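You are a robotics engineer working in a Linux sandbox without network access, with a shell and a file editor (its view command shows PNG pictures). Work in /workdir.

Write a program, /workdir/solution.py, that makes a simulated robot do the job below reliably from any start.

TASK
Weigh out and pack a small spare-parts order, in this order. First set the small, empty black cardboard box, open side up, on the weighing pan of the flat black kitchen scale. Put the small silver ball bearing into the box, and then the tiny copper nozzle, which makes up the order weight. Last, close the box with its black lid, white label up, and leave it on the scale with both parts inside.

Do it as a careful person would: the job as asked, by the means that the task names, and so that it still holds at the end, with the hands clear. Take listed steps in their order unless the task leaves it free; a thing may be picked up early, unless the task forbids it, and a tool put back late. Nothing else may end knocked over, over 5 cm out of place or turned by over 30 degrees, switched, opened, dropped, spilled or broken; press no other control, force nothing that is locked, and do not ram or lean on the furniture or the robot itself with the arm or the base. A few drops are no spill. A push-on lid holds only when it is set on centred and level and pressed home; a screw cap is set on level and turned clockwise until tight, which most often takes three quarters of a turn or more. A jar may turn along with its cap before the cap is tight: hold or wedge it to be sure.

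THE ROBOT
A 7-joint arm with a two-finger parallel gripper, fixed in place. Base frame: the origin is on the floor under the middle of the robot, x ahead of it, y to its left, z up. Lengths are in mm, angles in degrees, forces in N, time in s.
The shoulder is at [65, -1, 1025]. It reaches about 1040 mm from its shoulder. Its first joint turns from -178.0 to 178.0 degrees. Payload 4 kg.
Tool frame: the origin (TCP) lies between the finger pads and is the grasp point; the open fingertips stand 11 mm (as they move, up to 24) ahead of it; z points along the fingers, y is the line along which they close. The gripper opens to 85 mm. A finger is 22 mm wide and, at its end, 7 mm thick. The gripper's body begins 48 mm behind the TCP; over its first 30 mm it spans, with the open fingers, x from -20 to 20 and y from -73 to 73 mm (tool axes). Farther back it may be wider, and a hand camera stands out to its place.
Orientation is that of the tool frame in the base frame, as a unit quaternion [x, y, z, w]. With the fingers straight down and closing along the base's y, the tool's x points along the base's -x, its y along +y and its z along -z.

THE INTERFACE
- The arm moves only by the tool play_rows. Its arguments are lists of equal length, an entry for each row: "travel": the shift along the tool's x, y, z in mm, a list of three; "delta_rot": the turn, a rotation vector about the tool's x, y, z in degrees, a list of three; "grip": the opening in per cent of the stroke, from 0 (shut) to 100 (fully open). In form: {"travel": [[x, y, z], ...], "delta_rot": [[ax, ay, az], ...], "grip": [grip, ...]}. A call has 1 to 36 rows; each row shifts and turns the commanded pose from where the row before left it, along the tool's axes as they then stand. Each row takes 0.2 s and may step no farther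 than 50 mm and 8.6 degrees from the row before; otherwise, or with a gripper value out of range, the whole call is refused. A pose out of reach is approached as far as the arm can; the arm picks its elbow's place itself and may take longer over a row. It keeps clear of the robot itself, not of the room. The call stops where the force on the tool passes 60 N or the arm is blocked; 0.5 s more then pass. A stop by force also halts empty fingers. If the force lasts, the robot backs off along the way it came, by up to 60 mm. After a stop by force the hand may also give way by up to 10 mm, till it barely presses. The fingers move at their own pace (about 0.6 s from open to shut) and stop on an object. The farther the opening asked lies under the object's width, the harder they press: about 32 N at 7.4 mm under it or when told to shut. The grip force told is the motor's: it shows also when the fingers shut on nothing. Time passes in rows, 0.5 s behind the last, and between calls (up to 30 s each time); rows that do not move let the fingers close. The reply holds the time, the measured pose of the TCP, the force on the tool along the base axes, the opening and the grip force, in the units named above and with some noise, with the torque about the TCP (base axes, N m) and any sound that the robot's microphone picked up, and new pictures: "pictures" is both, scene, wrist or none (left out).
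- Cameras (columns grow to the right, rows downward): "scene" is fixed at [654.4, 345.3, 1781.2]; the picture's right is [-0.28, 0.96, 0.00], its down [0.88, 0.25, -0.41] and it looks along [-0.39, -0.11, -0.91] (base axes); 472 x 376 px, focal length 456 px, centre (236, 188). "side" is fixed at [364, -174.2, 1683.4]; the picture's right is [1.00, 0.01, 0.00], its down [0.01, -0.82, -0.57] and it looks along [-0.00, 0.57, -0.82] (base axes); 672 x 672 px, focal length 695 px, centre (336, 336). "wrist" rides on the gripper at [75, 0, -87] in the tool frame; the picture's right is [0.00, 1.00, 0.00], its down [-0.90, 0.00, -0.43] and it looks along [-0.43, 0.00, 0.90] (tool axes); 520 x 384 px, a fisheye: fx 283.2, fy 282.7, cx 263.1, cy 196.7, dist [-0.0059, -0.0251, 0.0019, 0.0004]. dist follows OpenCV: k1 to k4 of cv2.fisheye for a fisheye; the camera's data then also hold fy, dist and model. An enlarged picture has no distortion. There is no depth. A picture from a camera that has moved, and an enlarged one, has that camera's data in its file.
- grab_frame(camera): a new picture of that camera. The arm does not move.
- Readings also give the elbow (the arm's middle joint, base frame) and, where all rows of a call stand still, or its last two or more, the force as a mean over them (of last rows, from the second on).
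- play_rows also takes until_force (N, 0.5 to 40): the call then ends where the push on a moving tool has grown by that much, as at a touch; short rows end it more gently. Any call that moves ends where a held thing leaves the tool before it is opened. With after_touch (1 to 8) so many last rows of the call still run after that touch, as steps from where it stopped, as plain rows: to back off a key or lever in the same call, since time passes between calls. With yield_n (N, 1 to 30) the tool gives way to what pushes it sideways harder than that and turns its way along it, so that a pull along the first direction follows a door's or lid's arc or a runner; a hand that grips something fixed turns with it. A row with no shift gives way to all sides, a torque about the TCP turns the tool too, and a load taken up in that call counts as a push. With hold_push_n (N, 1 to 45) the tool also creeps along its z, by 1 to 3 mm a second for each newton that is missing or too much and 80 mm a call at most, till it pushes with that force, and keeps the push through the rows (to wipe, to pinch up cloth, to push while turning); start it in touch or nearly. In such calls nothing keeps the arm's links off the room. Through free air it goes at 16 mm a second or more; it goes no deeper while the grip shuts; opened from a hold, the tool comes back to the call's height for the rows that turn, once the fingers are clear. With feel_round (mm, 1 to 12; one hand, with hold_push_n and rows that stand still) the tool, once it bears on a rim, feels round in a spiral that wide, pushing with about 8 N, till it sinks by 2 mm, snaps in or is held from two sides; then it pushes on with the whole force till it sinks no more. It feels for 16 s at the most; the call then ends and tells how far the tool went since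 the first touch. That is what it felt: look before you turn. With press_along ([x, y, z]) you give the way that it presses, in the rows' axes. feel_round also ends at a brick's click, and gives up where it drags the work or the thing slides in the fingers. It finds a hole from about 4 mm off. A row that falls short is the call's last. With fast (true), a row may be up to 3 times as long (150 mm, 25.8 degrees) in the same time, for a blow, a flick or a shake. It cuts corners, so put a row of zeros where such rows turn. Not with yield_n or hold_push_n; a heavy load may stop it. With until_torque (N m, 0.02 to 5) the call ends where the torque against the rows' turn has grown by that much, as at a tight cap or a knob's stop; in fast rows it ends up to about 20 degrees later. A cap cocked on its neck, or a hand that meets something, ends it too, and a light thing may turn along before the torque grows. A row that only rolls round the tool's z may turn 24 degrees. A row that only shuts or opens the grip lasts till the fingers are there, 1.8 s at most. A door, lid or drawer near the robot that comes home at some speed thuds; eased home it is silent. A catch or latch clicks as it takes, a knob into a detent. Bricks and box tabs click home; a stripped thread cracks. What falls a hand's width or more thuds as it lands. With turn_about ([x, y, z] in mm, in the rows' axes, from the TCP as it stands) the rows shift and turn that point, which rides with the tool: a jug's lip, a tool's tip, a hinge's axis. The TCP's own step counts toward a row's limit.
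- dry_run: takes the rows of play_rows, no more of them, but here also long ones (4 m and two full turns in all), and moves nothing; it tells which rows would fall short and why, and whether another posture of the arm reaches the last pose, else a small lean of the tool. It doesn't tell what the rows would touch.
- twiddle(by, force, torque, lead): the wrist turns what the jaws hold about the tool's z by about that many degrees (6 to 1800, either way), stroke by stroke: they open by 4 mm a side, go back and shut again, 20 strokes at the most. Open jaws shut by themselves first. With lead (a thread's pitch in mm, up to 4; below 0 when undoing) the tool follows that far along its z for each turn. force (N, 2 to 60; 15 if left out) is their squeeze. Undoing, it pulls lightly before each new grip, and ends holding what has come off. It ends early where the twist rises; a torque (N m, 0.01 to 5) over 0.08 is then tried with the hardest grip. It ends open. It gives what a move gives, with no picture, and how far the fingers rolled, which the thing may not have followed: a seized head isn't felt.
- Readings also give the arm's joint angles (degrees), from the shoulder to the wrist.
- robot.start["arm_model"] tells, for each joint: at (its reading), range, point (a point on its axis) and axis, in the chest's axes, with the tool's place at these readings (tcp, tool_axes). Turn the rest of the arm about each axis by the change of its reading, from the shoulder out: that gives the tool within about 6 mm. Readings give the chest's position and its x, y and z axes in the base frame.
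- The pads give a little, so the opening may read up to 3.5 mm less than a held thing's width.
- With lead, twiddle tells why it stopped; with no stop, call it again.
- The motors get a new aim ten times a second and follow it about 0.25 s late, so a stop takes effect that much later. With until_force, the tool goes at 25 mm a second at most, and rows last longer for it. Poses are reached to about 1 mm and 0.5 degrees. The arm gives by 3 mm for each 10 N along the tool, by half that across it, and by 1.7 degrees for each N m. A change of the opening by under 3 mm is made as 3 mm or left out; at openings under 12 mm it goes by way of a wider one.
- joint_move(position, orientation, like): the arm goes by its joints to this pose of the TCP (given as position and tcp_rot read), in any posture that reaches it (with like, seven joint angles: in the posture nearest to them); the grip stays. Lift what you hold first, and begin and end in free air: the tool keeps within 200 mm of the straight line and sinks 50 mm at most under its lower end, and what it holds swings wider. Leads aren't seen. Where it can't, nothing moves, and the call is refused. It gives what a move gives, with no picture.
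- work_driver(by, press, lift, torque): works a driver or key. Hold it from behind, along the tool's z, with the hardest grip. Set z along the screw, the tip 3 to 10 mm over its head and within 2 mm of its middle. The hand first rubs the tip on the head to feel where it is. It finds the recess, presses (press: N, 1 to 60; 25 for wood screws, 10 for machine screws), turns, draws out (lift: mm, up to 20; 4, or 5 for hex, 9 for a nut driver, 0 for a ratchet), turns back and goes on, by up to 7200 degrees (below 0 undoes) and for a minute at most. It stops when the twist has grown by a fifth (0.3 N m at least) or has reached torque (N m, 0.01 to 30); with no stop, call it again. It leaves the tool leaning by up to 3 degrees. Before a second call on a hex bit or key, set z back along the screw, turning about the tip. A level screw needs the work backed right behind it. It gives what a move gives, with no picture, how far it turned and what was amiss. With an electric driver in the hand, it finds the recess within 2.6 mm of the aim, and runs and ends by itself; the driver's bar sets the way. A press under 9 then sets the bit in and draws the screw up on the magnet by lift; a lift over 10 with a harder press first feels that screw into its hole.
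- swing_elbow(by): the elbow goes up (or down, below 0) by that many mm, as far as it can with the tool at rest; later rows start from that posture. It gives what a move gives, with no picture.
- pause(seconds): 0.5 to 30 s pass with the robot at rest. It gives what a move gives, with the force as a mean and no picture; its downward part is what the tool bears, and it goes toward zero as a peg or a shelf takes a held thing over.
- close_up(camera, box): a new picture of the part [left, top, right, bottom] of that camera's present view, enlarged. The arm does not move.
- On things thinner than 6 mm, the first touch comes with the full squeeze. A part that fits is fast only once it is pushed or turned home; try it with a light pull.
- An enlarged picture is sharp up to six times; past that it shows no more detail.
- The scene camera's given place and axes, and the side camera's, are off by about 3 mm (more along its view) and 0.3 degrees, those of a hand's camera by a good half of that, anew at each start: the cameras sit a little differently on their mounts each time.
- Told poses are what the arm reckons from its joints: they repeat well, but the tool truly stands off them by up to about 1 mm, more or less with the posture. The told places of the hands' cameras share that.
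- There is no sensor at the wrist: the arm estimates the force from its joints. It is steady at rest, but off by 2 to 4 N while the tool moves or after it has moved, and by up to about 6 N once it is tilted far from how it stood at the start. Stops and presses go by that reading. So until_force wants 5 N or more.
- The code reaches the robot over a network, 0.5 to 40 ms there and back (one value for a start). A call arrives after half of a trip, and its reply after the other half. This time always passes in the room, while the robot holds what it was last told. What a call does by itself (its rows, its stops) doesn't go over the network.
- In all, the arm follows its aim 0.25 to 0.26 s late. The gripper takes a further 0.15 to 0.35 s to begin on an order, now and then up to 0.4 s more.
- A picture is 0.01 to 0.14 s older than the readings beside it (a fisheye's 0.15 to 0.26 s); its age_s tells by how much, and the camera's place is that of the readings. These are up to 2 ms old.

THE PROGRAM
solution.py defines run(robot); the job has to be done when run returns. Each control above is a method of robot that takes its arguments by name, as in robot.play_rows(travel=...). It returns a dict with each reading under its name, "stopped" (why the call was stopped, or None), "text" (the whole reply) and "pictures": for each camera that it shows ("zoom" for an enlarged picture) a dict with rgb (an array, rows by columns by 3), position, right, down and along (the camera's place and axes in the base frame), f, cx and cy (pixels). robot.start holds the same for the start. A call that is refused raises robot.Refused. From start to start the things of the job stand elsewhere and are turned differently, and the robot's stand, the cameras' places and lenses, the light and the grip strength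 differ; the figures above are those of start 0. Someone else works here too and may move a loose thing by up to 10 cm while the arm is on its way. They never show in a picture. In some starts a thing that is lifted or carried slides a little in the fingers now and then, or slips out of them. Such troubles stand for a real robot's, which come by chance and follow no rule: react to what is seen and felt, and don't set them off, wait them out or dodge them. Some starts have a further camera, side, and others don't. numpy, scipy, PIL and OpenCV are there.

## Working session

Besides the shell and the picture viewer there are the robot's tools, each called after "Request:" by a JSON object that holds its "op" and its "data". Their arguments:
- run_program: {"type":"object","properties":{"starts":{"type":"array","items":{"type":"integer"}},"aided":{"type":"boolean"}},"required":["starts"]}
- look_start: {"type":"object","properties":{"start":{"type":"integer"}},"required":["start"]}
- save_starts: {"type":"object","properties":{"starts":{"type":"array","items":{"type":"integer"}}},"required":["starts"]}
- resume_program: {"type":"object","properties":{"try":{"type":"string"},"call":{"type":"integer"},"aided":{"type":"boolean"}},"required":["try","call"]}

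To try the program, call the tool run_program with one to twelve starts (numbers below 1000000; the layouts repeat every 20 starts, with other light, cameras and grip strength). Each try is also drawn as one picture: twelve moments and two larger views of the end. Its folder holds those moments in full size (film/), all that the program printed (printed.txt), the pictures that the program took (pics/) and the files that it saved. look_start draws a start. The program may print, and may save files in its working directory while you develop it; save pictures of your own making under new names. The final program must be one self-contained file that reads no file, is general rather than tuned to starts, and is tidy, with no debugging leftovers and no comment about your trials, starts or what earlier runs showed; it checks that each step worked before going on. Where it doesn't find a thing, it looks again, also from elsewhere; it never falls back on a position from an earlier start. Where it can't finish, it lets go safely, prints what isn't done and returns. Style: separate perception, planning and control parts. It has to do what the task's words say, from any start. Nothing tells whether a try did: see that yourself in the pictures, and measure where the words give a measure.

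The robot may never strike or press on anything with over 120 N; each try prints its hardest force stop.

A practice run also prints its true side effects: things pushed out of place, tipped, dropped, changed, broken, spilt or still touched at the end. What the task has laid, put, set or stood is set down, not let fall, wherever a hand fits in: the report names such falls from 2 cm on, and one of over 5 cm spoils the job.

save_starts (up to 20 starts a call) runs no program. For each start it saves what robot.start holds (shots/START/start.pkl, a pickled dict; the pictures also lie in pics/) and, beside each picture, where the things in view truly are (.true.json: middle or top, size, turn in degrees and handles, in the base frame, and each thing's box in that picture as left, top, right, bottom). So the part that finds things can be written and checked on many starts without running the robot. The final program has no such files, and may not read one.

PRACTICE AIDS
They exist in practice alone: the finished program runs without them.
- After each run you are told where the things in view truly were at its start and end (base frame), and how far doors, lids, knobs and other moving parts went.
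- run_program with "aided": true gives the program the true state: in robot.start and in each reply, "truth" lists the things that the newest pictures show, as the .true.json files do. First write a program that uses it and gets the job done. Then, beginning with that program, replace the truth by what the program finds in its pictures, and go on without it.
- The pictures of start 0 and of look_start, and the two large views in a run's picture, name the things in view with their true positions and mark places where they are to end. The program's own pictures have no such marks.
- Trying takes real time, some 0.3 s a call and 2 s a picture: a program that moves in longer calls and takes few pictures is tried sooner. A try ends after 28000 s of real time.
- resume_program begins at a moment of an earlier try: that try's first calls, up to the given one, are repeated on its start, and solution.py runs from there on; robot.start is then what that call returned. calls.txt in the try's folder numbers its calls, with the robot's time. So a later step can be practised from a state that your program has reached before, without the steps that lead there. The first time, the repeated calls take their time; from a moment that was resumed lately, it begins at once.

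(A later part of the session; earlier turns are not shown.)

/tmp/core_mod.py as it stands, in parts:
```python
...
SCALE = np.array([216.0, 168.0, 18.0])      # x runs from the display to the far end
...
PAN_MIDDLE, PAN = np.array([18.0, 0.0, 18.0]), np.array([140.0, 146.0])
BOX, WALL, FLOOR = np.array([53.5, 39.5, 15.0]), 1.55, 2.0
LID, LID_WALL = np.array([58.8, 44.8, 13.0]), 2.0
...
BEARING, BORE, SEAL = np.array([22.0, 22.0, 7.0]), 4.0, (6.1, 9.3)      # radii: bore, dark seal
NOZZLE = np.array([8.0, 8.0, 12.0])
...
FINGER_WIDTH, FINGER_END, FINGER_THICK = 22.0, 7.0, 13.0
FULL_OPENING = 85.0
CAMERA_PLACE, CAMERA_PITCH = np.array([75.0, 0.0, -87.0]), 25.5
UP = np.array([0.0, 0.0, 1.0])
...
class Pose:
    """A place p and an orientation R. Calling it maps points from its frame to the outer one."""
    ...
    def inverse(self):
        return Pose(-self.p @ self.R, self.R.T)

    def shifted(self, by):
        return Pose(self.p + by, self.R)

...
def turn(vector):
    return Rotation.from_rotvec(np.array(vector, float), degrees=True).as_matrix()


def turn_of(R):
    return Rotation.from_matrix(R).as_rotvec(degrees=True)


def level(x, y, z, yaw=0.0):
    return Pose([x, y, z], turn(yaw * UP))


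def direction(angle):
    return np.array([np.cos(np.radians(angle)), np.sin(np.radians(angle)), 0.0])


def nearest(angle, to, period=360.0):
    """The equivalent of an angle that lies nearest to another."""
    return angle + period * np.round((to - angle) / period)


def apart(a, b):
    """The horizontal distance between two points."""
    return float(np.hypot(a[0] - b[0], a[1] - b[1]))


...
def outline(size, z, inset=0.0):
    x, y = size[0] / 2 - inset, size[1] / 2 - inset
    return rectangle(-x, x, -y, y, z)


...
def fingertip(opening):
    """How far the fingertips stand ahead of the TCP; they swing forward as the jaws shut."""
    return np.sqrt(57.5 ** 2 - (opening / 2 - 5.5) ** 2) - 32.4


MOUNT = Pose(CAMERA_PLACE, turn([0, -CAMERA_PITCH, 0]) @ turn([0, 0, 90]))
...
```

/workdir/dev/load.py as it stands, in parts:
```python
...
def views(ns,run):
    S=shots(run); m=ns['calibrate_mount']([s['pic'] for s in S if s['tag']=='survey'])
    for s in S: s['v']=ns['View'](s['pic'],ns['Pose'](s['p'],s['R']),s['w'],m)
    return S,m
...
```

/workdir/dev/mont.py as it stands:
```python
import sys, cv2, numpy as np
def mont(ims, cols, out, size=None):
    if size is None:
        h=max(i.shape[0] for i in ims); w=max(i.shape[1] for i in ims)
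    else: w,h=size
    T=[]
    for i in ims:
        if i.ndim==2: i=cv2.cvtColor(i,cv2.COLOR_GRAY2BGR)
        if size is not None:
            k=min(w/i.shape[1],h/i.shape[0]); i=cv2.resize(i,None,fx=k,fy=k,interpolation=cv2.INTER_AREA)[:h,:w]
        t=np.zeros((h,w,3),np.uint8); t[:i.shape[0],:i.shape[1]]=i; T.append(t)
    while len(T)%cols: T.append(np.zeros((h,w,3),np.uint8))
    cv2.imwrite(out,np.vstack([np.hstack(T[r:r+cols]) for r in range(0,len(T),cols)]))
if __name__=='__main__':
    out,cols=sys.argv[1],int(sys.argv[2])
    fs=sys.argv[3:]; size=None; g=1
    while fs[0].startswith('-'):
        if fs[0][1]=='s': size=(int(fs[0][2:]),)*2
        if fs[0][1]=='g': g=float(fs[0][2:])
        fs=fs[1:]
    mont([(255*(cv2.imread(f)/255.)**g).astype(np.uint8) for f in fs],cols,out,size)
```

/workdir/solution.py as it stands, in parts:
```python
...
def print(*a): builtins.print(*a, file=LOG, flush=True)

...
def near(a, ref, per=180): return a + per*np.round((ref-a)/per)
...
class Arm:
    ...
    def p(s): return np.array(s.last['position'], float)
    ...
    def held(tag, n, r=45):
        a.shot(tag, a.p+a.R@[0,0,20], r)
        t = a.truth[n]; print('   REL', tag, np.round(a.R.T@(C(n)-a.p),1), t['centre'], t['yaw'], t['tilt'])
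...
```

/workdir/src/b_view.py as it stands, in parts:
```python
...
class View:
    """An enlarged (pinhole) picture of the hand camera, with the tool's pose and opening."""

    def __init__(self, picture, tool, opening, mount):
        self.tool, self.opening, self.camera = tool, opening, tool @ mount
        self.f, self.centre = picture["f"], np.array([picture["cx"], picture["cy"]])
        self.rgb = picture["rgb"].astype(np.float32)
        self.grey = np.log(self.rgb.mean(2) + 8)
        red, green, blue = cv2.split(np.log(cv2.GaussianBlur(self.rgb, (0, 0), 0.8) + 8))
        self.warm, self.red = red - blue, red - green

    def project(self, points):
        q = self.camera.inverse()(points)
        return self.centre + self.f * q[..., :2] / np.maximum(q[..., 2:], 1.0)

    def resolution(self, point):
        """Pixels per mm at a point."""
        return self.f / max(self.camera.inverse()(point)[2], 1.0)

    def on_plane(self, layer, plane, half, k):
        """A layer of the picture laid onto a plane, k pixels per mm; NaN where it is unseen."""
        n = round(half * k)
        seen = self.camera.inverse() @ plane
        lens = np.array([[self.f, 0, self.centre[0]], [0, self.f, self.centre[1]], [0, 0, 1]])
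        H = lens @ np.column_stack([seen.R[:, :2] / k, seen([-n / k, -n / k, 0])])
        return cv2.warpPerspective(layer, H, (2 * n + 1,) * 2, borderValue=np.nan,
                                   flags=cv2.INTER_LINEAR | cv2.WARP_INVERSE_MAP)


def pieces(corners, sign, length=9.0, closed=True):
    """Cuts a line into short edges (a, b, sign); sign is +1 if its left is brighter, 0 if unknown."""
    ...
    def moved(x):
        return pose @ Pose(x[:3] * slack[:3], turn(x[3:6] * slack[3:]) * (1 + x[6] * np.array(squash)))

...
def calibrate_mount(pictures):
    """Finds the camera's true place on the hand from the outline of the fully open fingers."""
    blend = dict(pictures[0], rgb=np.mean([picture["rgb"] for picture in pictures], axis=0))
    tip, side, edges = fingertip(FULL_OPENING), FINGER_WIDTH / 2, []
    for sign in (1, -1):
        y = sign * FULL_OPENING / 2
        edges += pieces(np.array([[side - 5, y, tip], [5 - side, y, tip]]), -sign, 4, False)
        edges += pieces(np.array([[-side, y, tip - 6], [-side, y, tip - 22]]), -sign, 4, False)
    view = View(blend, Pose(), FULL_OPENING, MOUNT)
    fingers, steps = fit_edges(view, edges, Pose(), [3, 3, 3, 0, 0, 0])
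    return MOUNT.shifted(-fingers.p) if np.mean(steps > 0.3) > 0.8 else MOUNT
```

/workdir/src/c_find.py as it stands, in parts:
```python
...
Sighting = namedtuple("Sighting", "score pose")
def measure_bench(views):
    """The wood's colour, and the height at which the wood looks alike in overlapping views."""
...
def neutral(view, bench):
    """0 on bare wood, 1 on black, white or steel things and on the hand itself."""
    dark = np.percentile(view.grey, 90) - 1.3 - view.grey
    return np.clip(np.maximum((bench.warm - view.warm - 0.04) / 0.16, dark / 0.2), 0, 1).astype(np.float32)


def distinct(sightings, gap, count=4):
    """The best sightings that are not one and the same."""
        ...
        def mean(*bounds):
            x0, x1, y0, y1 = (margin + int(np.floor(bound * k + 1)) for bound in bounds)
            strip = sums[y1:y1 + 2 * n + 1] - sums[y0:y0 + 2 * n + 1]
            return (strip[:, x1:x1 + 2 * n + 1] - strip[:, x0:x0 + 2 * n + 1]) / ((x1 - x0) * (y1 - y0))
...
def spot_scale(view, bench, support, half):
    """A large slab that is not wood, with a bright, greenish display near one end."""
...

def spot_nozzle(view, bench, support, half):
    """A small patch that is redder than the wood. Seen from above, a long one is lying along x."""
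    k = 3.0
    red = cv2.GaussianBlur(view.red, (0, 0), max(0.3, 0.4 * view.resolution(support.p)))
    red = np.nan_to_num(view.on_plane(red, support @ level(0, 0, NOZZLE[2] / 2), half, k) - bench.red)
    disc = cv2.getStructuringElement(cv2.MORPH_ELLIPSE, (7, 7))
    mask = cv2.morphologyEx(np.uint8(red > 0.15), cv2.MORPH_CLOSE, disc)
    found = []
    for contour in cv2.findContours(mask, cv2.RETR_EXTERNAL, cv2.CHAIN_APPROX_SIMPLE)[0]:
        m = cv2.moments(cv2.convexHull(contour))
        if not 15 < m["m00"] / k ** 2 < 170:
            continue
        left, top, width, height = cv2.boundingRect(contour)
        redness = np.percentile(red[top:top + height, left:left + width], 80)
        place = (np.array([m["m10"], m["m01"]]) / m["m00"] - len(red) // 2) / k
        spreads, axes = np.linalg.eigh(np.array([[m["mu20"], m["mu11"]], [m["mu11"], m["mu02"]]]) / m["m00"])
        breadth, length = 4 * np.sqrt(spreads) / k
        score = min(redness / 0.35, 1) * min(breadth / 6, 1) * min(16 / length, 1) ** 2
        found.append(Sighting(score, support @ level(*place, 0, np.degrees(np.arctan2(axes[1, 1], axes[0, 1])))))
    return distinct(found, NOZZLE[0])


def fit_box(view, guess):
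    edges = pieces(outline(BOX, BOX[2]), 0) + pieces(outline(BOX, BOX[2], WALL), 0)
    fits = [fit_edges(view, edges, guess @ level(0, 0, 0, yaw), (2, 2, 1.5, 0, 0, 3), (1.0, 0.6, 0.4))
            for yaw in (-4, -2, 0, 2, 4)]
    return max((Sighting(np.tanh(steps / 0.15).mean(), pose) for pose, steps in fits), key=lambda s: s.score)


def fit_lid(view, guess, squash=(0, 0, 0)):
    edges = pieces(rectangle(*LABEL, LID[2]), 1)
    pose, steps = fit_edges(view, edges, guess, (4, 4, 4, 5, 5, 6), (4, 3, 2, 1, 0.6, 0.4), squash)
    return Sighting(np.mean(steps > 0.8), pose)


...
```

```bash
cd /workdir && cat > src/d_scene.py <<'E'


# How each thing is found and held: spot finds it in a wide view and pinpoint in a close one,
# with a score of at least trust. It is gripped squeeze under its width, fingertips clear of its foot.
Kind = namedtuple("Kind", "name size spot pinpoint fit trust squeeze clear")
THE_BOX = Kind("box", BOX, spot_box, spot_rim, fit_box, 0.65, 4.5, 2.5)
THE_BEARING = Kind("bearing", BEARING, spot_bearing, spot_bearing, fit_bearing, 0.7, 5.0, 1.5)
THE_NOZZLE = Kind("nozzle", NOZZLE, spot_nozzle, spot_nozzle, None, 0.6, 5.0, 3.0)
THE_LID = Kind("lid", LID, spot_lid, spot_lid, fit_lid, 0.7, 4.8, 2.5)


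def within(pose, size, points, margin=0.0):
    """Whether points lie over a thing's footprint, widened by a margin."""
    return np.all(abs(pose.inverse()(points)[..., :2]) <= np.array(size[:2]) / 2 + margin, axis=-1)


class Scene:
    """What is known of the bench and the scale, and what follows for the things on them."""

    def __init__(self, bench):
        self.bench, self.scale = bench, None

    @property
    def pan(self):
        return self.scale @ Pose(PAN_MIDDLE)

    def height_at(self, point):
        on_scale = self.scale is not None and within(self.scale, SCALE, point)
        return self.bench.z + SCALE[2] * on_scale

    def is_on_pan(self, box):
        return box.tilt < 5 and within(self.pan, PAN, box(outline(BOX, 0)), -3).all()

    def find_scale(self, view, near, half):
        """Updates the scale's pose; returns whether it was seen."""
        best = spot_scale(view, self.bench, level(near[0], near[1], self.bench.z), half)[0]
        if best.score > 0.7:
            self.scale = best.pose
        return best.score > 0.7

    def find(self, kind, view, near, half, rough=False):
        """The best sighting within half of a point, on the bench or on the scale, or None."""
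        heights = {self.height_at(near + half * np.array([x, y, 0])) for x in (-1, 0, 1) for y in (-1, 0, 1)}
        found = []
        for z in heights:
            spot = kind.spot if rough and z == self.bench.z else kind.pinpoint
            found += [one for one in spot(view, self.bench, level(near[0], near[1], z), half)
                      if self.height_at(one.pose.p) == z]
        best = max(found, key=lambda one: one.score, default=None)
        if best and kind.fit and not rough:
            best = kind.fit(view, best.pose)
        return best if best and best.score > kind.trust else None

    def confirm(self, kind, view, pose):
        """The exact pose of a thing that should be at about this one, or None if it isn't."""
        if kind.fit:
            found = [kind.fit(view, pose)]
            if found[0].score < 0.9:
                found += [kind.fit(view, one.pose) for one in kind.pinpoint(view, self.bench, pose, 8)[:1]]
        else:
            found = [one._replace(pose=Pose(one.pose.p, pose.R)) for one in kind.pinpoint(view, self.bench, pose, 16)]
        best = max(found, key=lambda one: one.score, default=None)
        if best is None or best.score < kind.trust:
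            return None
        if kind is THE_BOX and abs(nearest(best.pose.yaw - pose.yaw, 0)) > 90:
            return best.pose @ level(0, 0, 0, 180)
        return best.pose

    def contents(self, view, box):
        """The poses of the parts that lie on the box's floor, by name."""
        found = {}
        for kind in (THE_BEARING, THE_NOZZLE):
            for one in kind.pinpoint(view, self.bench, box.shifted(FLOOR * UP), 40):
                if one.score > kind.trust and within(box, BOX - 2 * WALL, one.pose.p, 3 - kind.size[0] / 2):
                    found.setdefault(kind.name, one.pose)
        return found

    def obstacles(self, view, kind, pose):
        """The tops of what stands round a thing that is seen from above, as points."""
        k, half = 0.25, 148
        plane = level(pose.p[0], pose.p[1], self.bench.z, view.tool.yaw)
        solid = np.maximum(neutral(view, self.bench), np.float32(view.red > self.bench.red + 0.15))
        solid = view.on_plane(cv2.GaussianBlur(solid, (0, 0), 3), plane, half, k)
        y, x = np.mgrid[-half:half + 1:1 / k, -half:half + 1:1 / k]
        cells = plane(np.dstack([x, y, 0 * x]))
        past_bench_edge = np.cumsum(solid < 0.5, axis=1) > 1
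        clutter = (solid > 0.5) & past_bench_edge & ~within(self.scale, SCALE, cells, 10)
        labels, _ = ndimage.label(clutter & ~within(pose, kind.size, cells, 7), np.ones((3, 3)))
        heights = SCALE[2] * within(self.scale, SCALE, cells, 2)
        for label, (rows, columns) in enumerate(ndimage.find_objects(labels), 1):
            small = max(rows.stop - rows.start, columns.stop - columns.start) / k < 90
            heights[labels == label] = 18 if small else 100
        return (cells + heights[..., None] * UP)[heights > 0]
E
cat > src/e_plan.py <<'E'


# ----------------------------------------------------------------------------- planning

SHOULDER, HAND_LENGTH = np.array([60.0, 0.0, 1025.0]), 309.5
REACH, EASY_REACH, MOST_ROLL = 724.0, 712.0, 140.0      # from shoulder to wrist; of the last joint
LOOK_HEIGHT, HOVER = 260.0, 42.0

# A grip is the tool's pose in the thing's frame, and the thing's width between the pads.
Grip = namedtuple("Grip", "tool width")


def azimuth(point):
    return np.degrees(np.arctan2(point[1] - SHOULDER[1], point[0] - SHOULDER[0]))


def hand_frame(heading, lean=0.0):
    """Fingers down and camera towards the heading; a lean swings the fingertips that way too."""
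    return turn(heading * UP) @ np.diag([1.0, -1.0, -1.0]) @ turn([0, lean, 0])


def lean_and_heading(tool):
    """Splits an orientation into a turn about a level axis and a heading near the arm's own."""
    axis = np.cross(-UP, tool.R[:, 2])
    sine = max(np.linalg.norm(axis), 1e-9)
    lean = axis / sine * np.degrees(np.arctan2(sine, -tool.R[2, 2]))
    return lean, nearest(Pose(R=turn(-lean) @ tool.R).yaw, azimuth(tool.p))


def roll(tool):
    return abs(lean_and_heading(tool)[1] - azimuth(tool.p))


def reachable(tool, reach=REACH):
    return np.linalg.norm(tool([0, 0, -HAND_LENGTH]) - SHOULDER) < reach and roll(tool) < MOST_ROLL


def path(start, end, step):
    """Poses along a straight line; the hand turns the way that keeps its last joint in range."""
    (lean0, heading0), (lean1, heading1) = lean_and_heading(start), lean_and_heading(end)
    swing = abs(heading1 - heading0) + np.linalg.norm(lean1 - lean0)
    count = int(np.ceil(max(np.linalg.norm(end.p - start.p) / step, swing / 8, 1)))
    return [Pose(start.p + (end.p - start.p) * t,
                 turn(lean0 + (lean1 - lean0) * t) @ hand_frame(heading0 + (heading1 - heading0) * t))
            for t in np.arange(1, count + 1) / count]


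def leaned_into_reach(tool, pivot):
    """The pose, leaned outwards about a point as little as is needed to reach it."""
    for lean in range(0, 45, 2):
        leaned = Pose(pivot, turn(lean * direction(azimuth(pivot) - 90))) @ tool.shifted(-pivot)
        if reachable(leaned):
            break
    return leaned


def look_pose(point, height):
    """The camera looks straight down from a height over the point, or from as near as it gets."""
    R = hand_frame(azimuth(point), CAMERA_PITCH)
    tool = Pose(point + height * UP - R @ CAMERA_PLACE, R)
    while not reachable(tool, EASY_REACH) and apart(tool.p, SHOULDER) > 400:
        tool = tool.shifted(-5 * direction(azimuth(point)))
    return tool


def survey_poses(azimuths):
    """Places from which the camera looks down on the bench in front of the robot."""
    rings = [(400, 560)[::(-1) ** i] for i in range(len(azimuths))]
    return [look_pose(SHOULDER + radius * direction(angle), 265)
            for angle, radii in zip(azimuths, rings) for radius in radii]


def crowding(points, obstacles, margin):
    """How far, on average, points come nearer than a margin to the columns under the obstacles."""
    if not len(obstacles):
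        return 0.0
    offset = points[:, None] - obstacles
    offset[..., 2] = offset[..., 2].clip(0)
    return np.mean(np.clip(margin - np.linalg.norm(offset, axis=2).min(1), 0, None))


def hand_crowding(tool, opening, obstacles):
    tip, half = fingertip(opening), opening / 2
    fingers = [(x, side * y, z) for x in (-11, 0, 11) for side in (-1, 1)
               for y, z in ((half, tip), (half + FINGER_END, tip), (half + FINGER_THICK, tip - 6))]
    body = [(x, y, -48) for x in (-30, 30) for y in (-73, 0, 73)] + [(100, y, -70) for y in (-25, 25)]
    return 40 * crowding(tool(fingers), obstacles, 7) + 3 * crowding(tool(body), obstacles, 12)


def grips(kind, lying):
    """All ways to take a thing, each with a cost. The pads stay upright whatever the lean."""
    if lying:
        ways = [(heading, kind.size[1], 0) for heading in (0, 180)]
    elif kind in (THE_BOX, THE_LID):
        ways = [(heading, kind.size[1 - heading // 90 % 2], 25 * (heading // 90 % 2)) for heading in range(0, 360, 90)]
    else:
        ways = [(heading, kind.size[1], 0) for heading in range(0, 360, 15)]
    for heading, width, cost in ways:
        for lean in range(0, 46, 3):
            along = {THE_NOZZLE.name: 5 - lean / 3, THE_BEARING.name: -lean / 3}.get(kind.name, 0)
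            along, R = np.clip(along, -6, 6), hand_frame(heading, lean)
            height = (1.0 if lying else kind.clear) + (FINGER_WIDTH / 2 - 3 + along) * np.sin(np.radians(lean))
            yield Grip(Pose(height * UP - R @ [along, 0, fingertip(width)], R), width), cost + lean


def plan_grip(kind, pose, obstacles, floor, goals=(), lying=False):
    """The cheapest grip that the arm reaches, here and with the thing at one of the goals."""
    obstacles = obstacles[obstacles[:, 2] > floor + 3]
    best, least, done = None, np.inf, set()
    for grip, cost in grips(kind, lying):
        tool = pose @ grip.tool
        heading = round(grip.tool.yaw)
        if heading in done or not reachable(tool.shifted(HOVER * UP)) or not reachable(tool, EASY_REACH):
            continue
        if goals and not any(reachable(goal @ grip.tool) for goal in goals):
            continue
        done.add(heading)
        cost += hand_crowding(tool, grip.width + 12, obstacles) + 0.05 * roll(tool)
        if cost < least:
            best, least = grip, cost
    if best is None:
        return None
    tips = (pose @ best.tool)(outline([FINGER_WIDTH - 6, best.width + 2 * FINGER_END], fingertip(best.width)))
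    return best._replace(tool=best.tool.shifted(max(0.0, floor + 1 - tips[:, 2].min()) * UP))


def plan_detour(start, end, obstacles):
    """A point near the start by which a carried thing keeps best clear of the obstacles."""
    ahead = np.degrees(np.arctan2(end[1] - start[1], end[0] - start[0]))
    far = min(100.0, apart(start, end) / 2)

    def cost(angle):
        via = start + far * direction(ahead + angle)
        points = np.vstack([np.linspace(start, via, 6), np.linspace(via, via + (end - via) * 0.6, 8)])
        return crowding(points, obstacles[obstacles[:, 2] > start[2]], 50) + abs(angle) / 30

    return start + far * direction(ahead + min(range(-90, 91, 15), key=cost))


def handiest(poses, grip):
    """Of several poses for a held thing, the one that suits the arm best."""
    return min(poses, key=lambda pose: 1000 * (not reachable(pose @ grip.tool)) + roll(pose @ grip.tool))


def both_ways(pose):
    return [pose, pose @ level(0, 0, 0, 180)]


def plan_drop(kind, grip, box, others):
    """The tool's pose that holds a part just over the box's floor, fingers and part clear of all else."""
    inner, radius = BOX[:2] / 2 - WALL, kind.size[0] / 2
    along = grip.tool.inverse().p[0] * 0 + (grip.tool.inverse()([0, 0, kind.size[2] / 2]))[0]
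    fingers = np.array([FINGER_WIDTH / 2, (grip.width + 3) / 2 + FINGER_END])
    places = np.dstack(np.mgrid[-20:20.1:0.5, -14:14.1:0.5]).reshape(-1, 2)
    inward = box.inverse()(SHOULDER)[:2]
    best, most = None, -np.inf
    for heading in range(0, 360, 90):
        tcps = places - along * direction(heading)[:2]
        room = np.minimum((inner - abs(tcps) - fingers[::-1 if heading % 180 else 1]).min(1),
                          (inner - abs(places) - radius).min(1))
        for other in others:
            room = np.minimum(room, np.linalg.norm(places - box.inverse()(other.p)[:2], axis=1) - radius - BEARING[0] / 2)
        aside = np.linalg.norm(places, axis=1) + 0.1 * places[:, 0] * np.sign(inward[0])
        merit = np.minimum(room, 4.0) if others else np.minimum(room, 2.5) + 0.05 * aside
        tips = box([*tcps[np.argmax(merit)], 10.0])
        tool = Pose(tips + fingertip(grip.width) * UP, hand_frame(box.yaw + heading))
        if roll(tool) < MOST_ROLL and merit.max() - roll(tool) / 1000 > most:
            best, most = leaned_into_reach(tool, tips), merit.max() - roll(tool) / 1000
    return best


def plan_closing(box, grip):
    """Tool poses that hook one inner corner of the tilted lid over the rim and then level it.

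    The hooked corner draws the box into line, so that the far walls come down outside it.
    Returns the pose above the box, the poses of the hooking, and the pose with the lid home.
    """
    box = min(both_ways(box), key=lambda pose: abs(nearest(pose.yaw - azimuth(pose.p), 0)))
    way_round = box.inverse() @ handiest(both_ways(box.shifted(20 * UP)), grip)
    rim_corner = BOX * [-0.5, -0.5, 1]
    lid_corner = (LID - 2 * LID_WALL) * [-0.5, -0.5, 0]

    def tool(inwards, height, tilt):
        corner = Pose(rim_corner + [inwards, inwards, height], turn(np.array([6.5, -5.0, 0]) * tilt))
        return box @ corner @ Pose(-lid_corner, way_round.R) @ grip.tool

    hooking = [tool(-2.5, height, 1) for height in np.linspace(6, -3, 5)[1:]]
    hooking += [tool(inwards, -3, 1) for inwards in np.linspace(-2.5, 1, 5)[1:]]
    hooking += [tool(1 + 0.8 * t, -3, 1 - t) for t in np.linspace(0, 1, 9)[1:]]
    return tool(-2.5, 6, 1), hooking, tool(1.8, LID_WALL - LID[2], 0)
E
cat > src/f_arm.py <<'E'


# ----------------------------------------------------------------------------- control

class Setback(Exception):
    """A step didn't go as planned; the job looks again and goes on from what it sees."""


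class GiveUp(Exception):
    """The job can't be finished."""


class Arm:
    """Moves the hand to poses in the base frame and takes pictures with its camera."""

    def __init__(self, robot):
        self.robot, self.reply = robot, robot.start
        self.aim, self.asked, self.gripping = self.pose, FULL_OPENING, False
        self.lens = robot.start["pictures"]["wrist"]

    @property
    def pose(self):
        return Pose(self.reply["position"], Rotation.from_quat(self.reply["tcp_rot"]).as_matrix())

    @property
    def holds(self):
        return self.reply["gripper_force"] > 4 and self.reply["width"] > self.asked + 1.5

    def off_by(self, pose):
        """The distance from a pose, with a degree counted as a millimetre."""
        return max(np.linalg.norm(self.pose.p - pose.p), np.linalg.norm(turn_of(self.pose.R.T @ pose.R)))

    def follow(self, poses, until_force=None):
        """Runs through poses; returns whether a touch ended the move."""
        options = {"until_force": until_force} if until_force else {}
        for first in range(0, len(poses), 36):
            part = poses[first:first + 36]
            rows = [a.inverse() @ b for a, b in zip([self.aim] + part, part)]
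            self.reply = self.robot.play_rows(
                travel=[row.p.tolist() for row in rows], delta_rot=[turn_of(row.R).tolist() for row in rows],
                grip=[100 * self.asked / FULL_OPENING] * len(rows), **options)
            stopped, short = self.reply["stopped"], self.off_by(part[-1]) > 8
            self.aim = self.pose if stopped or short else part[-1]
            if self.gripping and not self.holds:
                self.gripping = False
                raise Setback("the thing slipped out of the fingers")
            if stopped and until_force:
                return True
            if stopped or short:
                raise Setback(stopped or "the arm fell short")
        return False

    def move(self, pose, step=40.0):
        """Goes straight to a pose through free air and comes to rest there."""
        self.follow(path(self.aim, pose, step) + [pose])
        if self.off_by(pose) > 2:
            self.aim = self.pose

    def settle(self, pose):
        """Goes to a nearby pose and takes out what the joints fall short by."""
        self.move(pose, 20)
        for _ in range(2):
            if self.off_by(pose) > 0.7:
                self.aim = self.pose
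                self.move(pose)

    def feel(self, pose, force=7.0, step=1.5):
        """Goes slowly towards a pose; returns whether it touched something on the way."""
        return self.follow(path(self.aim, pose, step), force)

    def rise(self, by, step=20.0):
        above = self.aim.shifted(by * UP)
        self.move(leaned_into_reach(above, above([0, 0, fingertip(self.asked)])), step)

    def jaws(self, opening):
        self.asked, self.gripping = opening, False
        self.follow([self.aim])

    def grip(self, opening):
        """Closes the jaws; returns whether there is something between them."""
        self.jaws(opening)
        self.gripping = self.holds
        return self.gripping

    def unwind(self, pose):
        """Goes to a pose by the joints, into a posture with the elbow up and room to turn."""
        try:
            self.reply = self.robot.joint_move(
                position=pose.p.tolist(), orientation=Rotation.from_matrix(pose.R).as_quat().tolist(),
                like=[azimuth(pose.p), 10, 0, 80, 0, 70, 0])
            self.aim = self.pose
        except self.robot.Refused:
            pass
        self.move(pose)

    def picture(self, point=None, radius=None):
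        """An enlarged picture of the ground round a point, or of most of what the camera sees."""
        box = [123, 20, 403, 270]
        if point is not None:
            ray = (self.pose @ MOUNT).inverse()(point)
            aside = max(np.hypot(ray[0], ray[1]), 1e-6)
            middle = ray[:2] / aside * np.arctan2(aside, ray[2]) * self.lens["f"] + [self.lens["cx"], self.lens["cy"]]
            half = self.lens["f"] * np.arctan(radius / np.linalg.norm(ray))
            limit = np.array(self.lens["rgb"].shape[1::-1])
            box = [int(v) for v in (*np.clip(middle - half, 0, limit - 30), *np.clip(middle + half, 30, limit))]
        return self.robot.close_up(camera="wrist", box=box)["pictures"]["zoom"]
E
cat > src/g_job.py <<'E'


# ----------------------------------------------------------------------------- the job

# A thing in the hand: how it is held, where it was taken from, and what stands round that place.
Held = namedtuple("Held", "kind grip origin obstacles")


class Job:
    """Looks at how far the order has come, does the next step, and looks again."""

    MOST_STEPS = 16

    def __init__(self, robot):
        self.arm, self.mount, self.scene = Arm(robot), MOUNT, None
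        self.overview = []          # the latest views of the whole bench
        self.places = {}            # where each thing was last seen or let go
        self.box, self.inside, self.held = None, {}, None
        self.lid_taken, self.left = False, "the box is not on the scale"

    def do(self):
        self.get_bearings()
        for _ in range(self.MOST_STEPS):
            try:
                step = self.next_step()
                if step is None:
                    return
                step()
            except Setback as setback:
                print(f"Trying again: {setback}.")
                self.let_go()
        raise GiveUp("too many setbacks")

    # Looking.

    def look(self, point=None, radius=None):
        return View(self.arm.picture(point, radius), self.arm.pose, self.mount)

    def look_down(self, point, radius=150, height=LOOK_HEIGHT):
        self.arm.asked = FULL_OPENING
        self.arm.move(look_pose(point, height))
        return self.look(point, radius)

    def survey(self, azimuths):
        """Pictures of the bench from above, each with the tool's pose."""
        shots, poses = [], survey_poses(azimuths)
        self.arm.asked = FULL_OPENING
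        if self.arm.pose.p[2] < poses[0].p[2] - 60:
            self.arm.move(look_pose(self.arm.pose.p * [1, 1, 0] + SHOULDER[2] * UP, 265))
        self.arm.unwind(poses[0])
        for pose in poses:
            self.arm.move(pose, 48)
            shots.append((self.arm.picture(), self.arm.pose))
        return shots

    def get_bearings(self):
        """Calibrates the camera, measures the bench and finds the scale."""
        for azimuths in (USUAL_AZIMUTHS, ALL_AZIMUTHS):
            shots = self.survey(azimuths)
            self.mount = calibrate_mount([picture for picture, _ in shots])
            self.overview = [View(picture, tool, self.mount) for picture, tool in shots]
            self.scene = Scene(measure_bench(self.overview))
            if any(self.scene.find_scale(view, view.middle(self.scene.bench.z), 220) for view in self.overview[::-1]):
                return
        raise GiveUp("the scale was not found")

    def likely_places(self, kind):
        """Places to look for a thing: where it was, on the scale, and wherever a survey shows one."""
        if kind.name in self.places:
            yield self.places[kind.name]
        for azimuths in (None, USUAL_AZIMUTHS, ALL_AZIMUTHS):
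            if azimuths:
                self.overview = [View(*shot, self.mount) for shot in self.survey(azimuths)]
            elif kind.name in self.places:
                continue
            found = [self.scene.find(kind, view, view.middle(self.scene.bench.z), 280, True) for view in self.overview]
            for one in distinct(filter(None, found), 60, 3):
                yield one.pose.p
            yield self.scene.pan.p

    def locate(self, kind):
        """A thing's exact pose, and a wide view from straight above it."""
        for place in self.likely_places(kind):
            for _ in range(4):
                view = self.look_down(place * [1, 1, 0] + self.scene.bench.z * UP)
                rough = (self.scene.find(kind, view, place, 16, True)
                         or self.scene.find(kind, view, place, 120, True))
                if rough is None:
                    break
                place, aside = rough.pose.p, apart(rough.pose.p, place)
                exact = aside < 25 and self.scene.find(kind, self.look(place, 50), place, 12)
                if exact:
                    self.places[kind.name] = exact.pose.p
                    return exact.pose, view
        raise GiveUp(f"the {kind.name} was not found")

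    def next_step(self):
        """Checks the state of the order and returns the step that is due, or None when it is done."""
        if self.lid_taken:
            lid = self.lid_on_box()
            if lid is not None:
                return None if is_closed(lid, self.box) else self.close_box
        self.box, view = self.locate(THE_BOX)
        if apart(self.box.p, self.scene.pan.p) < 120:
            self.scene.find_scale(view, self.scene.scale.p, 110)
        self.inside = self.scene.contents(self.look(self.box.p, 50), self.box)
        if not self.scene.is_on_pan(self.box):
            self.left = "the box is not on the scale's pan"
            return self.set_box
        for kind in (THE_BEARING, THE_NOZZLE):
            if kind.name not in self.inside:
                self.left = f"the {kind.name} is not in the box, and the box is open"
                return lambda: self.put_in(kind)
        self.left = "the box is not closed"
        return self.close_box

    def lid_on_box(self):
        """The lid's pose if it lies on the box, well or badly."""
        view = self.look_down(self.box.p, 65, 170)
        lid = self.scene.find(THE_LID, view, self.box.p, 35)
        if lid is None or lid.pose.p[2] < self.box.p[2] + 2:
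            return None
        self.places[THE_LID.name] = lid.pose.p
        return lid.pose

    # Handling.

    def pick(self, kind, goals=()):
        """Takes a thing and lifts it, making sure up to the last moment that it hasn't been moved."""
        arm, scene = self.arm, self.scene
        pose, view = self.locate(kind)
        obstacles = scene.obstacles(view, kind, pose)
        if kind is not THE_BOX:
            obstacles = np.vstack([obstacles, [self.box(a) for a, _, _ in pieces(outline(BOX, BOX[2]), 0, 3)]])
        lying = kind is THE_NOZZLE and is_lying(self.look(pose.p, 50), scene.bench, pose)
        if kind is THE_BEARING:
            pose = level(*pose.p)
        grip = plan_grip(kind, pose, obstacles, scene.height_at(pose.p), goals, lying)
        if grip is None:
            raise GiveUp(f"the {kind.name} is out of reach")
        arm.asked = grip.width + 12
        arm.move((pose @ grip.tool).shifted(HOVER * UP))
        pose = self.recheck(kind, pose, 6)
        arm.settle((pose @ grip.tool).shifted(20 * UP))
        if arm.feel(pose @ grip.tool, 9, 4) and arm.off_by(pose @ grip.tool) > 4:
            raise Setback(f"the fingers met something on the way to the {kind.name}")
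        pose = self.recheck(kind, pose, 4)
        arm.settle(pose @ grip.tool)
        if not arm.grip(grip.width - kind.squeeze):
            raise Setback(f"the fingers missed the {kind.name}")
        self.held = Held(kind, grip, pose, obstacles)

    def recheck(self, kind, pose, tolerance):
        """The pose of a thing as seen from where the hand is now."""
        now = self.scene.confirm(kind, self.look(pose.p + kind.size[2] / 2 * UP, kind.size[0] / 2 + 20), pose)
        if now is None or apart(now.p, pose.p) > tolerance:
            raise Setback(f"the {kind.name} has moved")
        return level(*now.p) if kind is THE_BEARING else now

    def carry(self, goal):
        """Lifts the held thing to the height of a goal and takes it there, round what is in the way."""
        arm, grip = self.arm, self.held.grip
        start = np.append(self.held.origin.p[:2], max(goal.p[2], self.held.origin.p[2] + 8))
        via = plan_detour(start, goal.p, self.held.obstacles)
        lifted = arm.aim.shifted((start[2] - self.held.origin.p[2]) * UP)
        arm.move(lifted, 15)
        arm.move(leaned_into_reach(lifted.shifted(via - start), via), 28)
        arm.move(leaned_into_reach(goal @ grip.tool, goal.p), 28)

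    def set_down(self, pose):
        """Lowers the held thing until it touches at about this pose, lets go and rises."""
        arm, grip = self.arm, self.held.grip
        arm.move((pose @ grip.tool).shifted(8 * UP), 15)
        if not arm.feel((pose @ grip.tool).shifted(-6 * UP)):
            raise Setback(f"there is nothing under the {self.held.kind.name}")
        arm.move(arm.aim.shifted(0.7 * UP))
        self.release(grip.width + 12)

    def release(self, opening):
        self.arm.jaws(opening)
        self.places[self.held.kind.name], self.held = self.arm.pose([0, 0, fingertip(opening)]), None
        self.arm.rise(HOVER)

    def let_go(self):
        """Puts back what is still in the hand, and takes the open hand clear of the things."""
        try:
            if self.held and self.arm.gripping:
                origin = self.held.origin
                above = np.append(origin.p[:2], self.scene.pan.p[2] + CARRY)
                self.arm.rise(max(0.0, above[2] - (self.arm.aim @ self.held.grip.tool.inverse()).p[2]))
                self.arm.move(Pose(above, origin.R) @ self.held.grip.tool, 28)
                self.set_down(origin)
                return
        except Setback as setback:
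            print(f"Letting go: {setback}.")
        if self.held:
            self.release(self.held.grip.width + 6)
        else:
            self.arm.rise(HOVER)

    def box_ahead(self, tool):
        """Carries the held thing to just short of the box and returns the box's exact pose."""
        thing = tool @ self.held.grip.tool.inverse()
        back = self.box.p - 65 * direction(lean_and_heading(tool)[1]) + CARRY * UP
        self.carry(Pose(back, thing.R))
        return self.recheck_box()

    def recheck_box(self):
        view = self.look(self.box.p + BOX[2] / 2 * UP, 45)
        box = self.scene.confirm(THE_BOX, view, self.box)
        if box is None or not self.scene.is_on_pan(box):
            raise Setback("the box has moved")
        self.box = box
        return box

    # The steps.

    def set_box(self):
        self.pick(THE_BOX, both_ways(self.scene.pan.shifted(12 * UP)))
        goal = handiest(both_ways(self.scene.pan), self.held.grip)
        self.carry(goal.shifted(12 * UP))
        self.set_down(goal)

    def put_in(self, kind):
        arm, others = self.arm, list(self.inside.values())
        self.pick(kind)
        grip = self.held.grip
        box = self.box_ahead(plan_drop(kind, grip, self.box, others))
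        tool = plan_drop(kind, grip, box, others)
        arm.move(leaned_into_reach(tool.shifted((CARRY - 6) * UP), tool.p), 25)
        arm.settle(tool.shifted(12 * UP))
        if arm.feel(tool) and arm.pose.p[2] > tool.p[2] + 8:
            raise Setback(f"the {kind.name} met something over the box")
        self.release(grip.width + 3)

    def close_box(self):
        arm = self.arm
        self.lid_taken = True
        self.pick(THE_LID, both_ways(self.box.shifted(CARRY * UP)))
        goal = handiest(both_ways(self.box.shifted(CARRY * UP)), self.held.grip)
        box = self.box_ahead(goal @ self.held.grip.tool)
        for _ in range(3):
            self.measure_lid()
            above, hooking, home = plan_closing(box, self.held.grip)
            arm.move(above.shifted(3 * UP), 25)
            self.measure_lid()
            above, hooking, home = plan_closing(box, self.held.grip)
            arm.settle(above)
            arm.follow(hooking)
            arm.feel(home.shifted(-5 * UP), 10, 1)
            if is_closed(self.measure_lid(), box):
                arm.move(arm.aim.shifted(0.7 * UP))
                return self.release(self.held.grip.width + 12)
            arm.move(Pose(arm.aim.p + (above.p[2] + 6 - arm.aim.p[2]) * UP, arm.aim.R), 5)
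            arm.move(Pose(box.p - 65 * direction(lean_and_heading(home)[1]) + CARRY * UP, goal.R) @ self.held.grip.tool, 25)
            box = self.recheck_box()
        raise Setback("the lid doesn't go on")

    def measure_lid(self):
        """Measures how the lid sits in the fingers, which squash it a little; returns its pose."""
        grip = self.held.grip
        guess = self.arm.pose @ grip.tool.inverse()
        across = abs(grip.tool.R[:, 1]).round()
        lid = fit_lid(self.look(guess.p + LID[2] / 2 * UP, 48), guess, 0.03 * across)
        if lid.score < THE_LID.trust:
            raise Setback("the lid has shifted in the fingers")
        self.held = self.held._replace(grip=grip._replace(tool=lid.pose.inverse() @ self.arm.pose))
        return lid.pose


def run(robot):
    job = Job(robot)
    try:
        job.do()
        print("Done: the box stands closed on the scale with the bearing and the nozzle in it.")
    except (GiveUp, Setback, robot.Refused) as reason:
        try:
            job.let_go()
        except (Setback, robot.Refused) as trouble:
            print(f"The hand could not be taken clear: {trouble}.")
        print(f"Not done: {job.left} ({reason}).")
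E
python3 - <<'E'
s=open('src/b_view.py').read()
s=s.replace('''with the tool's pose and opening."""

    def __init__(self, picture, tool, opening, mount):
        self.tool, self.opening, self.camera = tool, opening, tool @ mount''','''and the pose that it was taken from."""

    def __init__(self, picture, tool, mount):
        self.tool, self.camera = tool, tool @ mount''')
s=s.replace("View(blend, Pose(), FULL_OPENING, MOUNT)","View(blend, Pose(), MOUNT)")
s=s.replace('''    def on_plane(''','''    def middle(self, z):
        """The point at a height that shows in the middle of the picture."""
        ray = self.camera.R @ [*(np.array(self.grey.shape[::-1]) / 2 - self.centre), self.f]
        return self.camera.p + ray * (z - self.camera.p[2]) / ray[2]

    def on_plane(''')
open('src/b_view.py','w').write(s)
s=open('src/c_find.py').read()
a=s.index('def spot_nozzle'); b=s.index('def fit_box')
s=s[:a]+'''def copper_patches(view, bench, support, half):
    """Small patches that are redder than the wood: sighting (x along the patch), length, breadth."""
    k = 3.0
    red = cv2.GaussianBlur(view.red, (0, 0), max(0.3, 0.4 * view.resolution(support.p)))
    red = np.nan_to_num(view.on_plane(red, support @ level(0, 0, NOZZLE[2] / 2), half, k) - bench.red)
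    disc = cv2.getStructuringElement(cv2.MORPH_ELLIPSE, (7, 7))
    mask = cv2.morphologyEx(np.uint8(red > 0.15), cv2.MORPH_CLOSE, disc)
    for contour in cv2.findContours(mask, cv2.RETR_EXTERNAL, cv2.CHAIN_APPROX_SIMPLE)[0]:
        m = cv2.moments(cv2.convexHull(contour))
        if not 15 < m["m00"] / k ** 2 < 170:
            continue
        left, top, width, height = cv2.boundingRect(contour)
        redness = np.percentile(red[top:top + height, left:left + width], 80)
        place = (np.array([m["m10"], m["m01"]]) / m["m00"] - len(red) // 2) / k
        spreads, axes = np.linalg.eigh(np.array([[m["mu20"], m["mu11"]], [m["mu11"], m["mu02"]]]) / m["m00"])
        breadth, length = 4 * np.sqrt(spreads) / k
        score = min(redness / 0.35, 1) * min(breadth / 6, 1) * min(16 / length, 1) ** 2
        yaw = np.degrees(np.arctan2(axes[1, 1], axes[0, 1]))
        yield Sighting(score, support @ level(*place, 0, yaw)), length, breadth


def spot_nozzle(view, bench, support, half):
    return distinct([one for one, _, _ in copper_patches(view, bench, support, half)], NOZZLE[0])


def is_lying(view, bench, nozzle):
    """Whether the nozzle, seen from straight above, is on its side."""
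    return any(length > 1.35 * breadth for _, length, breadth in copper_patches(view, bench, nozzle, 12))


'''+s[b:]
open('src/c_find.py','w').write(s)
s=open('src/d_scene.py').read()
s=s.replace('''Kind = namedtuple("Kind", "name size spot pinpoint fit trust squeeze clear")
''','''Kind = namedtuple("Kind", "name size spot pinpoint fit trust squeeze clear")
''')
s=s.replace('''class Scene:''','''def is_closed(lid, box):
    """Whether the lid sits level and home on the box, which it may have nudged a little."""
    home = box.p[2] + BOX[2] + LID_WALL - LID[2]
    return lid.tilt < 3 and abs(lid.p[2] - home) < 2.2 and apart(lid.p, box.p) < 12


class Scene:''')
open('src/d_scene.py','w').write(s)
s=open('src/e_plan.py').read()
s=s.replace("LOOK_HEIGHT, HOVER = 260.0, 42.0","LOOK_HEIGHT, HOVER = 260.0, 42.0\nCARRY = 24.0        # a carried thing's height over the pan: just above the box, so that a slip does no harm\nUSUAL_AZIMUTHS, ALL_AZIMUTHS = (10, 35, 60), (-40, -15, 10, 35, 60, 85, 110)")
s=s.replace("elif kind in (THE_BOX, THE_LID):","elif kind is THE_BOX or kind is THE_LID:")
s=s.replace("along = grip.tool.inverse().p[0] * 0 + (grip.tool.inverse()([0, 0, kind.size[2] / 2]))[0]","along = grip.tool.inverse()(kind.size[2] / 2 * UP)[0]")
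open('src/e_plan.py','w').write(s)
s=open('dev/load.py').read()
s=s.replace("ns['Pose'](s['p'],s['R']),s['w'],m)","ns['Pose'](s['p'],s['R']),m)")
open('dev/load.py','w').write(s)
E
cat > dev/trace.py <<'E'


# ---- dev tracing (never in the final file)
import time as _time, traceback as _tb, pickle as _pk
_LOG = open("log.txt", "w")
_T = {}
_NM = {"box": "nozzle box", "lid": "nozzle box lid", "bearing": "ball bearing", "nozzle": "copper nozzle"}
def _log(*a): print(*a, file=_LOG, flush=True)
def _f(x):
    if isinstance(x, Pose):
        return f"[{x.p[0]:.1f} {x.p[1]:.1f} {x.p[2]:.1f} y{x.yaw:.1f} t{x.tilt:.1f}]"
    if isinstance(x, Kind): return x.name
    if isinstance(x, View): return f"V{getattr(x, 'n', '')}"
    if isinstance(x, Sighting): return f"{x.score:.2f}{_f(x.pose)}"
    if isinstance(x, Grip): return f"grip{_f(x.tool)}w{x.width}"
    if isinstance(x, np.ndarray): return str(x.round(1)) if x.size < 5 else f"arr{x.shape}"
    if isinstance(x, (list, tuple)): return "(" + ",".join(_f(y) for y in x[:3]) + ")"
    if isinstance(x, dict): return "{" + ",".join(k + _f(v) for k, v in x.items()) + "}"
    if isinstance(x, (float, np.floating)): return f"{x:.2f}"
    if isinstance(x, (Job, Scene, Arm)): return ""
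    return str(x)[:60] if not callable(x) else getattr(x, "__name__", "")
def _tr(name):
    t = _T.get(_NM.get(name, ""))
    return f" TRUE {t['centre']} y{t['yaw']} t{t['tilt']} foot{t['foot_top_z'][0]}" if t else ""
def _wrap(owner, name):
    f = owner[name] if isinstance(owner, dict) else getattr(owner, name)
    def g(*a, **k):
        t0 = _time.time()
        kn = [x.name for x in a if isinstance(x, Kind)] or {"measure_lid": ["lid"], "recheck_box": ["box"], "lid_on_box": ["lid"]}.get(name)
        try: r = f(*a, **k)
        except Exception as e:
            _log(f"{name}({' '.join(map(_f, a))}) RAISED {type(e).__name__} {e}" + (_tr(kn[0]) if kn else "")); raise
        _log(f"{name}({' '.join(map(_f, a))}) -> {_f(r)} {_time.time() - t0:.1f}s" + (_tr(kn[0]) if kn else ""))
        return r
    if isinstance(owner, dict): owner[name] = g
    else: setattr(owner, name, g)
for _n in "find find_scale confirm contents".split(): _wrap(Scene, _n)
for _n in "next_step locate pick measure_lid recheck_box lid_on_box let_go".split(): _wrap(Job, _n)
for _n in "plan_grip plan_drop plan_detour is_lying is_closed measure_bench calibrate_mount".split(): _wrap(globals(), _n)
_V = []
_vi = View.__init__
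def _vinit(self, picture, tool, mount):
    _vi(self, picture, tool, mount); self.n = len(_V)
    _V.append(dict(pic=dict(picture, rgb=picture["rgb"].astype(np.uint8)), p=tool.p, R=tool.R, mount=mount.p, truth=dict(_T)))
View.__init__ = _vinit
class _R:
    def __init__(s, r):
        s.r, s.start, s.Refused, s.n = r, r.start, r.Refused, 0
    def __getattr__(s, name):
        def g(**k):
            rep = getattr(s.r, name)(**k); s.n += 1
            for t in rep.get("truth") or []: _T[t["name"]] = t
            if "position" in rep:
                P = Pose(rep["position"], Rotation.from_quat(rep["tcp_rot"]).as_matrix())
                extra = [l[:90] for l in rep["text"].split("\n") if "reach" in l or "sound" in l or "hear" in l]
                _log(f"   #{s.n} {name[:5]} n{len(k.get('grip', []))} {_f(P)} w{rep['width']}/{rep['gripper_force']} F{rep['wrist_force']} j3={rep['joint angles'][2]} j4={rep['joint angles'][3]} t{rep['time_s']} {(rep['stopped'] or '')[:50]} {extra or ''}")
            return rep
        return g
_run = run
def run(robot):
    try: _run(_R(robot))
    except Exception:
        _log(_tb.format_exc()); raise
    finally:
        for v in _V: v["pic"]["rgb"] = cv2.imencode(".png", v["pic"]["rgb"])[1]
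        _pk.dump(_V, open("views.pkl", "wb"))
E
cat > dev/build.sh <<'E'
#!/bin/bash
cd /workdir; cat src/*.py > solution.py; [ "$1" = t ] && cat dev/trace.py >> solution.py; [ -n "$2" ] && cat $2 >> solution.py; python3 -m py_compile solution.py && wc -l solution.py
E
chmod +x dev/build.sh; dev/build.sh t; df -h /workdir | tail -1
```

```text
1161 solution.py
/dev/vda        252G  2.3G   79G   3% /
```

Request:
{"op": "run_program", "data": {"starts": [0], "aided": true}}

```text
start 0: the program ran to its end; ended at 239 s after 185 calls; force stops 0; side effects: none; picture: runs/009_start0/film.png
truly, at the start (base frame, mm): nozzle box middle [331.0, 342.0, 887.0], turned -33.0 degrees; kitchen scale pan top [409.0, 508.0, 898.0], turned -45.0 degrees; ball bearing middle [581.0, 100.0, 883.0], turned -64.0 degrees; copper nozzle middle [605.0, 151.0, 886.0], turned -85.0 degrees; nozzle box lid middle [536.0, 199.0, 886.0], turned 132.0 degrees; kitchen scale tare button middle [374.0, 395.0, 899.0], slid to -0.0 (shut 0.0, open 2.0); kitchen scale middle [396.0, 495.0, 889.0], turned -45.0 degrees
truly, at the end (base frame, mm): nozzle box middle [409.0, 511.0, 905.0], turned 45.0 degrees; kitchen scale pan top [409.0, 508.0, 898.0], turned -45.0 degrees; ball bearing middle [409.0, 506.0, 903.0], turned 24.0 degrees; copper nozzle middle [419.0, 524.0, 906.0], turned -8.0 degrees; nozzle box lid middle [409.0, 511.0, 908.0], turned -135.0 degrees; kitchen scale middle [396.0, 495.0, 889.0], turned -45.0 degrees; kitchen scale tare button middle [374.0, 395.0, 899.0], slid to -0.0 (shut 0.0, open 2.0); frame corner screw middle [317.0, 701.0, 902.0], turned to 0.0 degrees (shut 0.0, open 1440.0); frame corner middle [354.0, 708.0, 889.0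], turned -45.0 degrees; steel parts dish middle [686.0, 495.0, 901.0], turned -45.0 degrees; orange test cube middle [665.0, 643.0, 890.0], turned 5.0 degrees; white test cube middle [706.0, 621.0, 890.0], turned -20.0 degrees; blue test cube middle [724.0, 580.0, 890.0], turned -45.0 degrees; glass wash jar middle [226.0, 820.0, 925.0], turned -45.0 degrees; filament dryer cord middle [649.0, 778.0, 891.0]; filament dryer dial middle [477.0, 873.0, 923.0], turned to 0.0 degrees (shut 0.0, open 180.0)
truly, parts that move: kitchen scale tare button slides from 0 (shut) to 2 (open) mm: -0 at the start, -0 to -0 on the way, -0 at the end; spares case latch slides from 0 (shut) to 26 (open) mm: 0 at the start, 0 to 0 on the way, 0 at the end; spares case lid turns from 0 (shut) to 96 (open) degrees: -0 at the start, -0 to -0 on the way, -0 at the end; frame corner screw turns from 0 (shut) to 1440 (open) degrees: 0 at the start, 0 to 0 on the way, 0 at the end; filament dryer dial turns from 0 (shut) to 180 (open) degrees: 0 at the start, 0 to 0 on the way, 0 at the end
Trying again: the thing slipped out of the fingers.
Trying again: the thing slipped out of the fingers.
Trying again: the thing slipped out of the fingers.
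Done: the box stands closed on the scale with the bearing and the nozzle in it.
```

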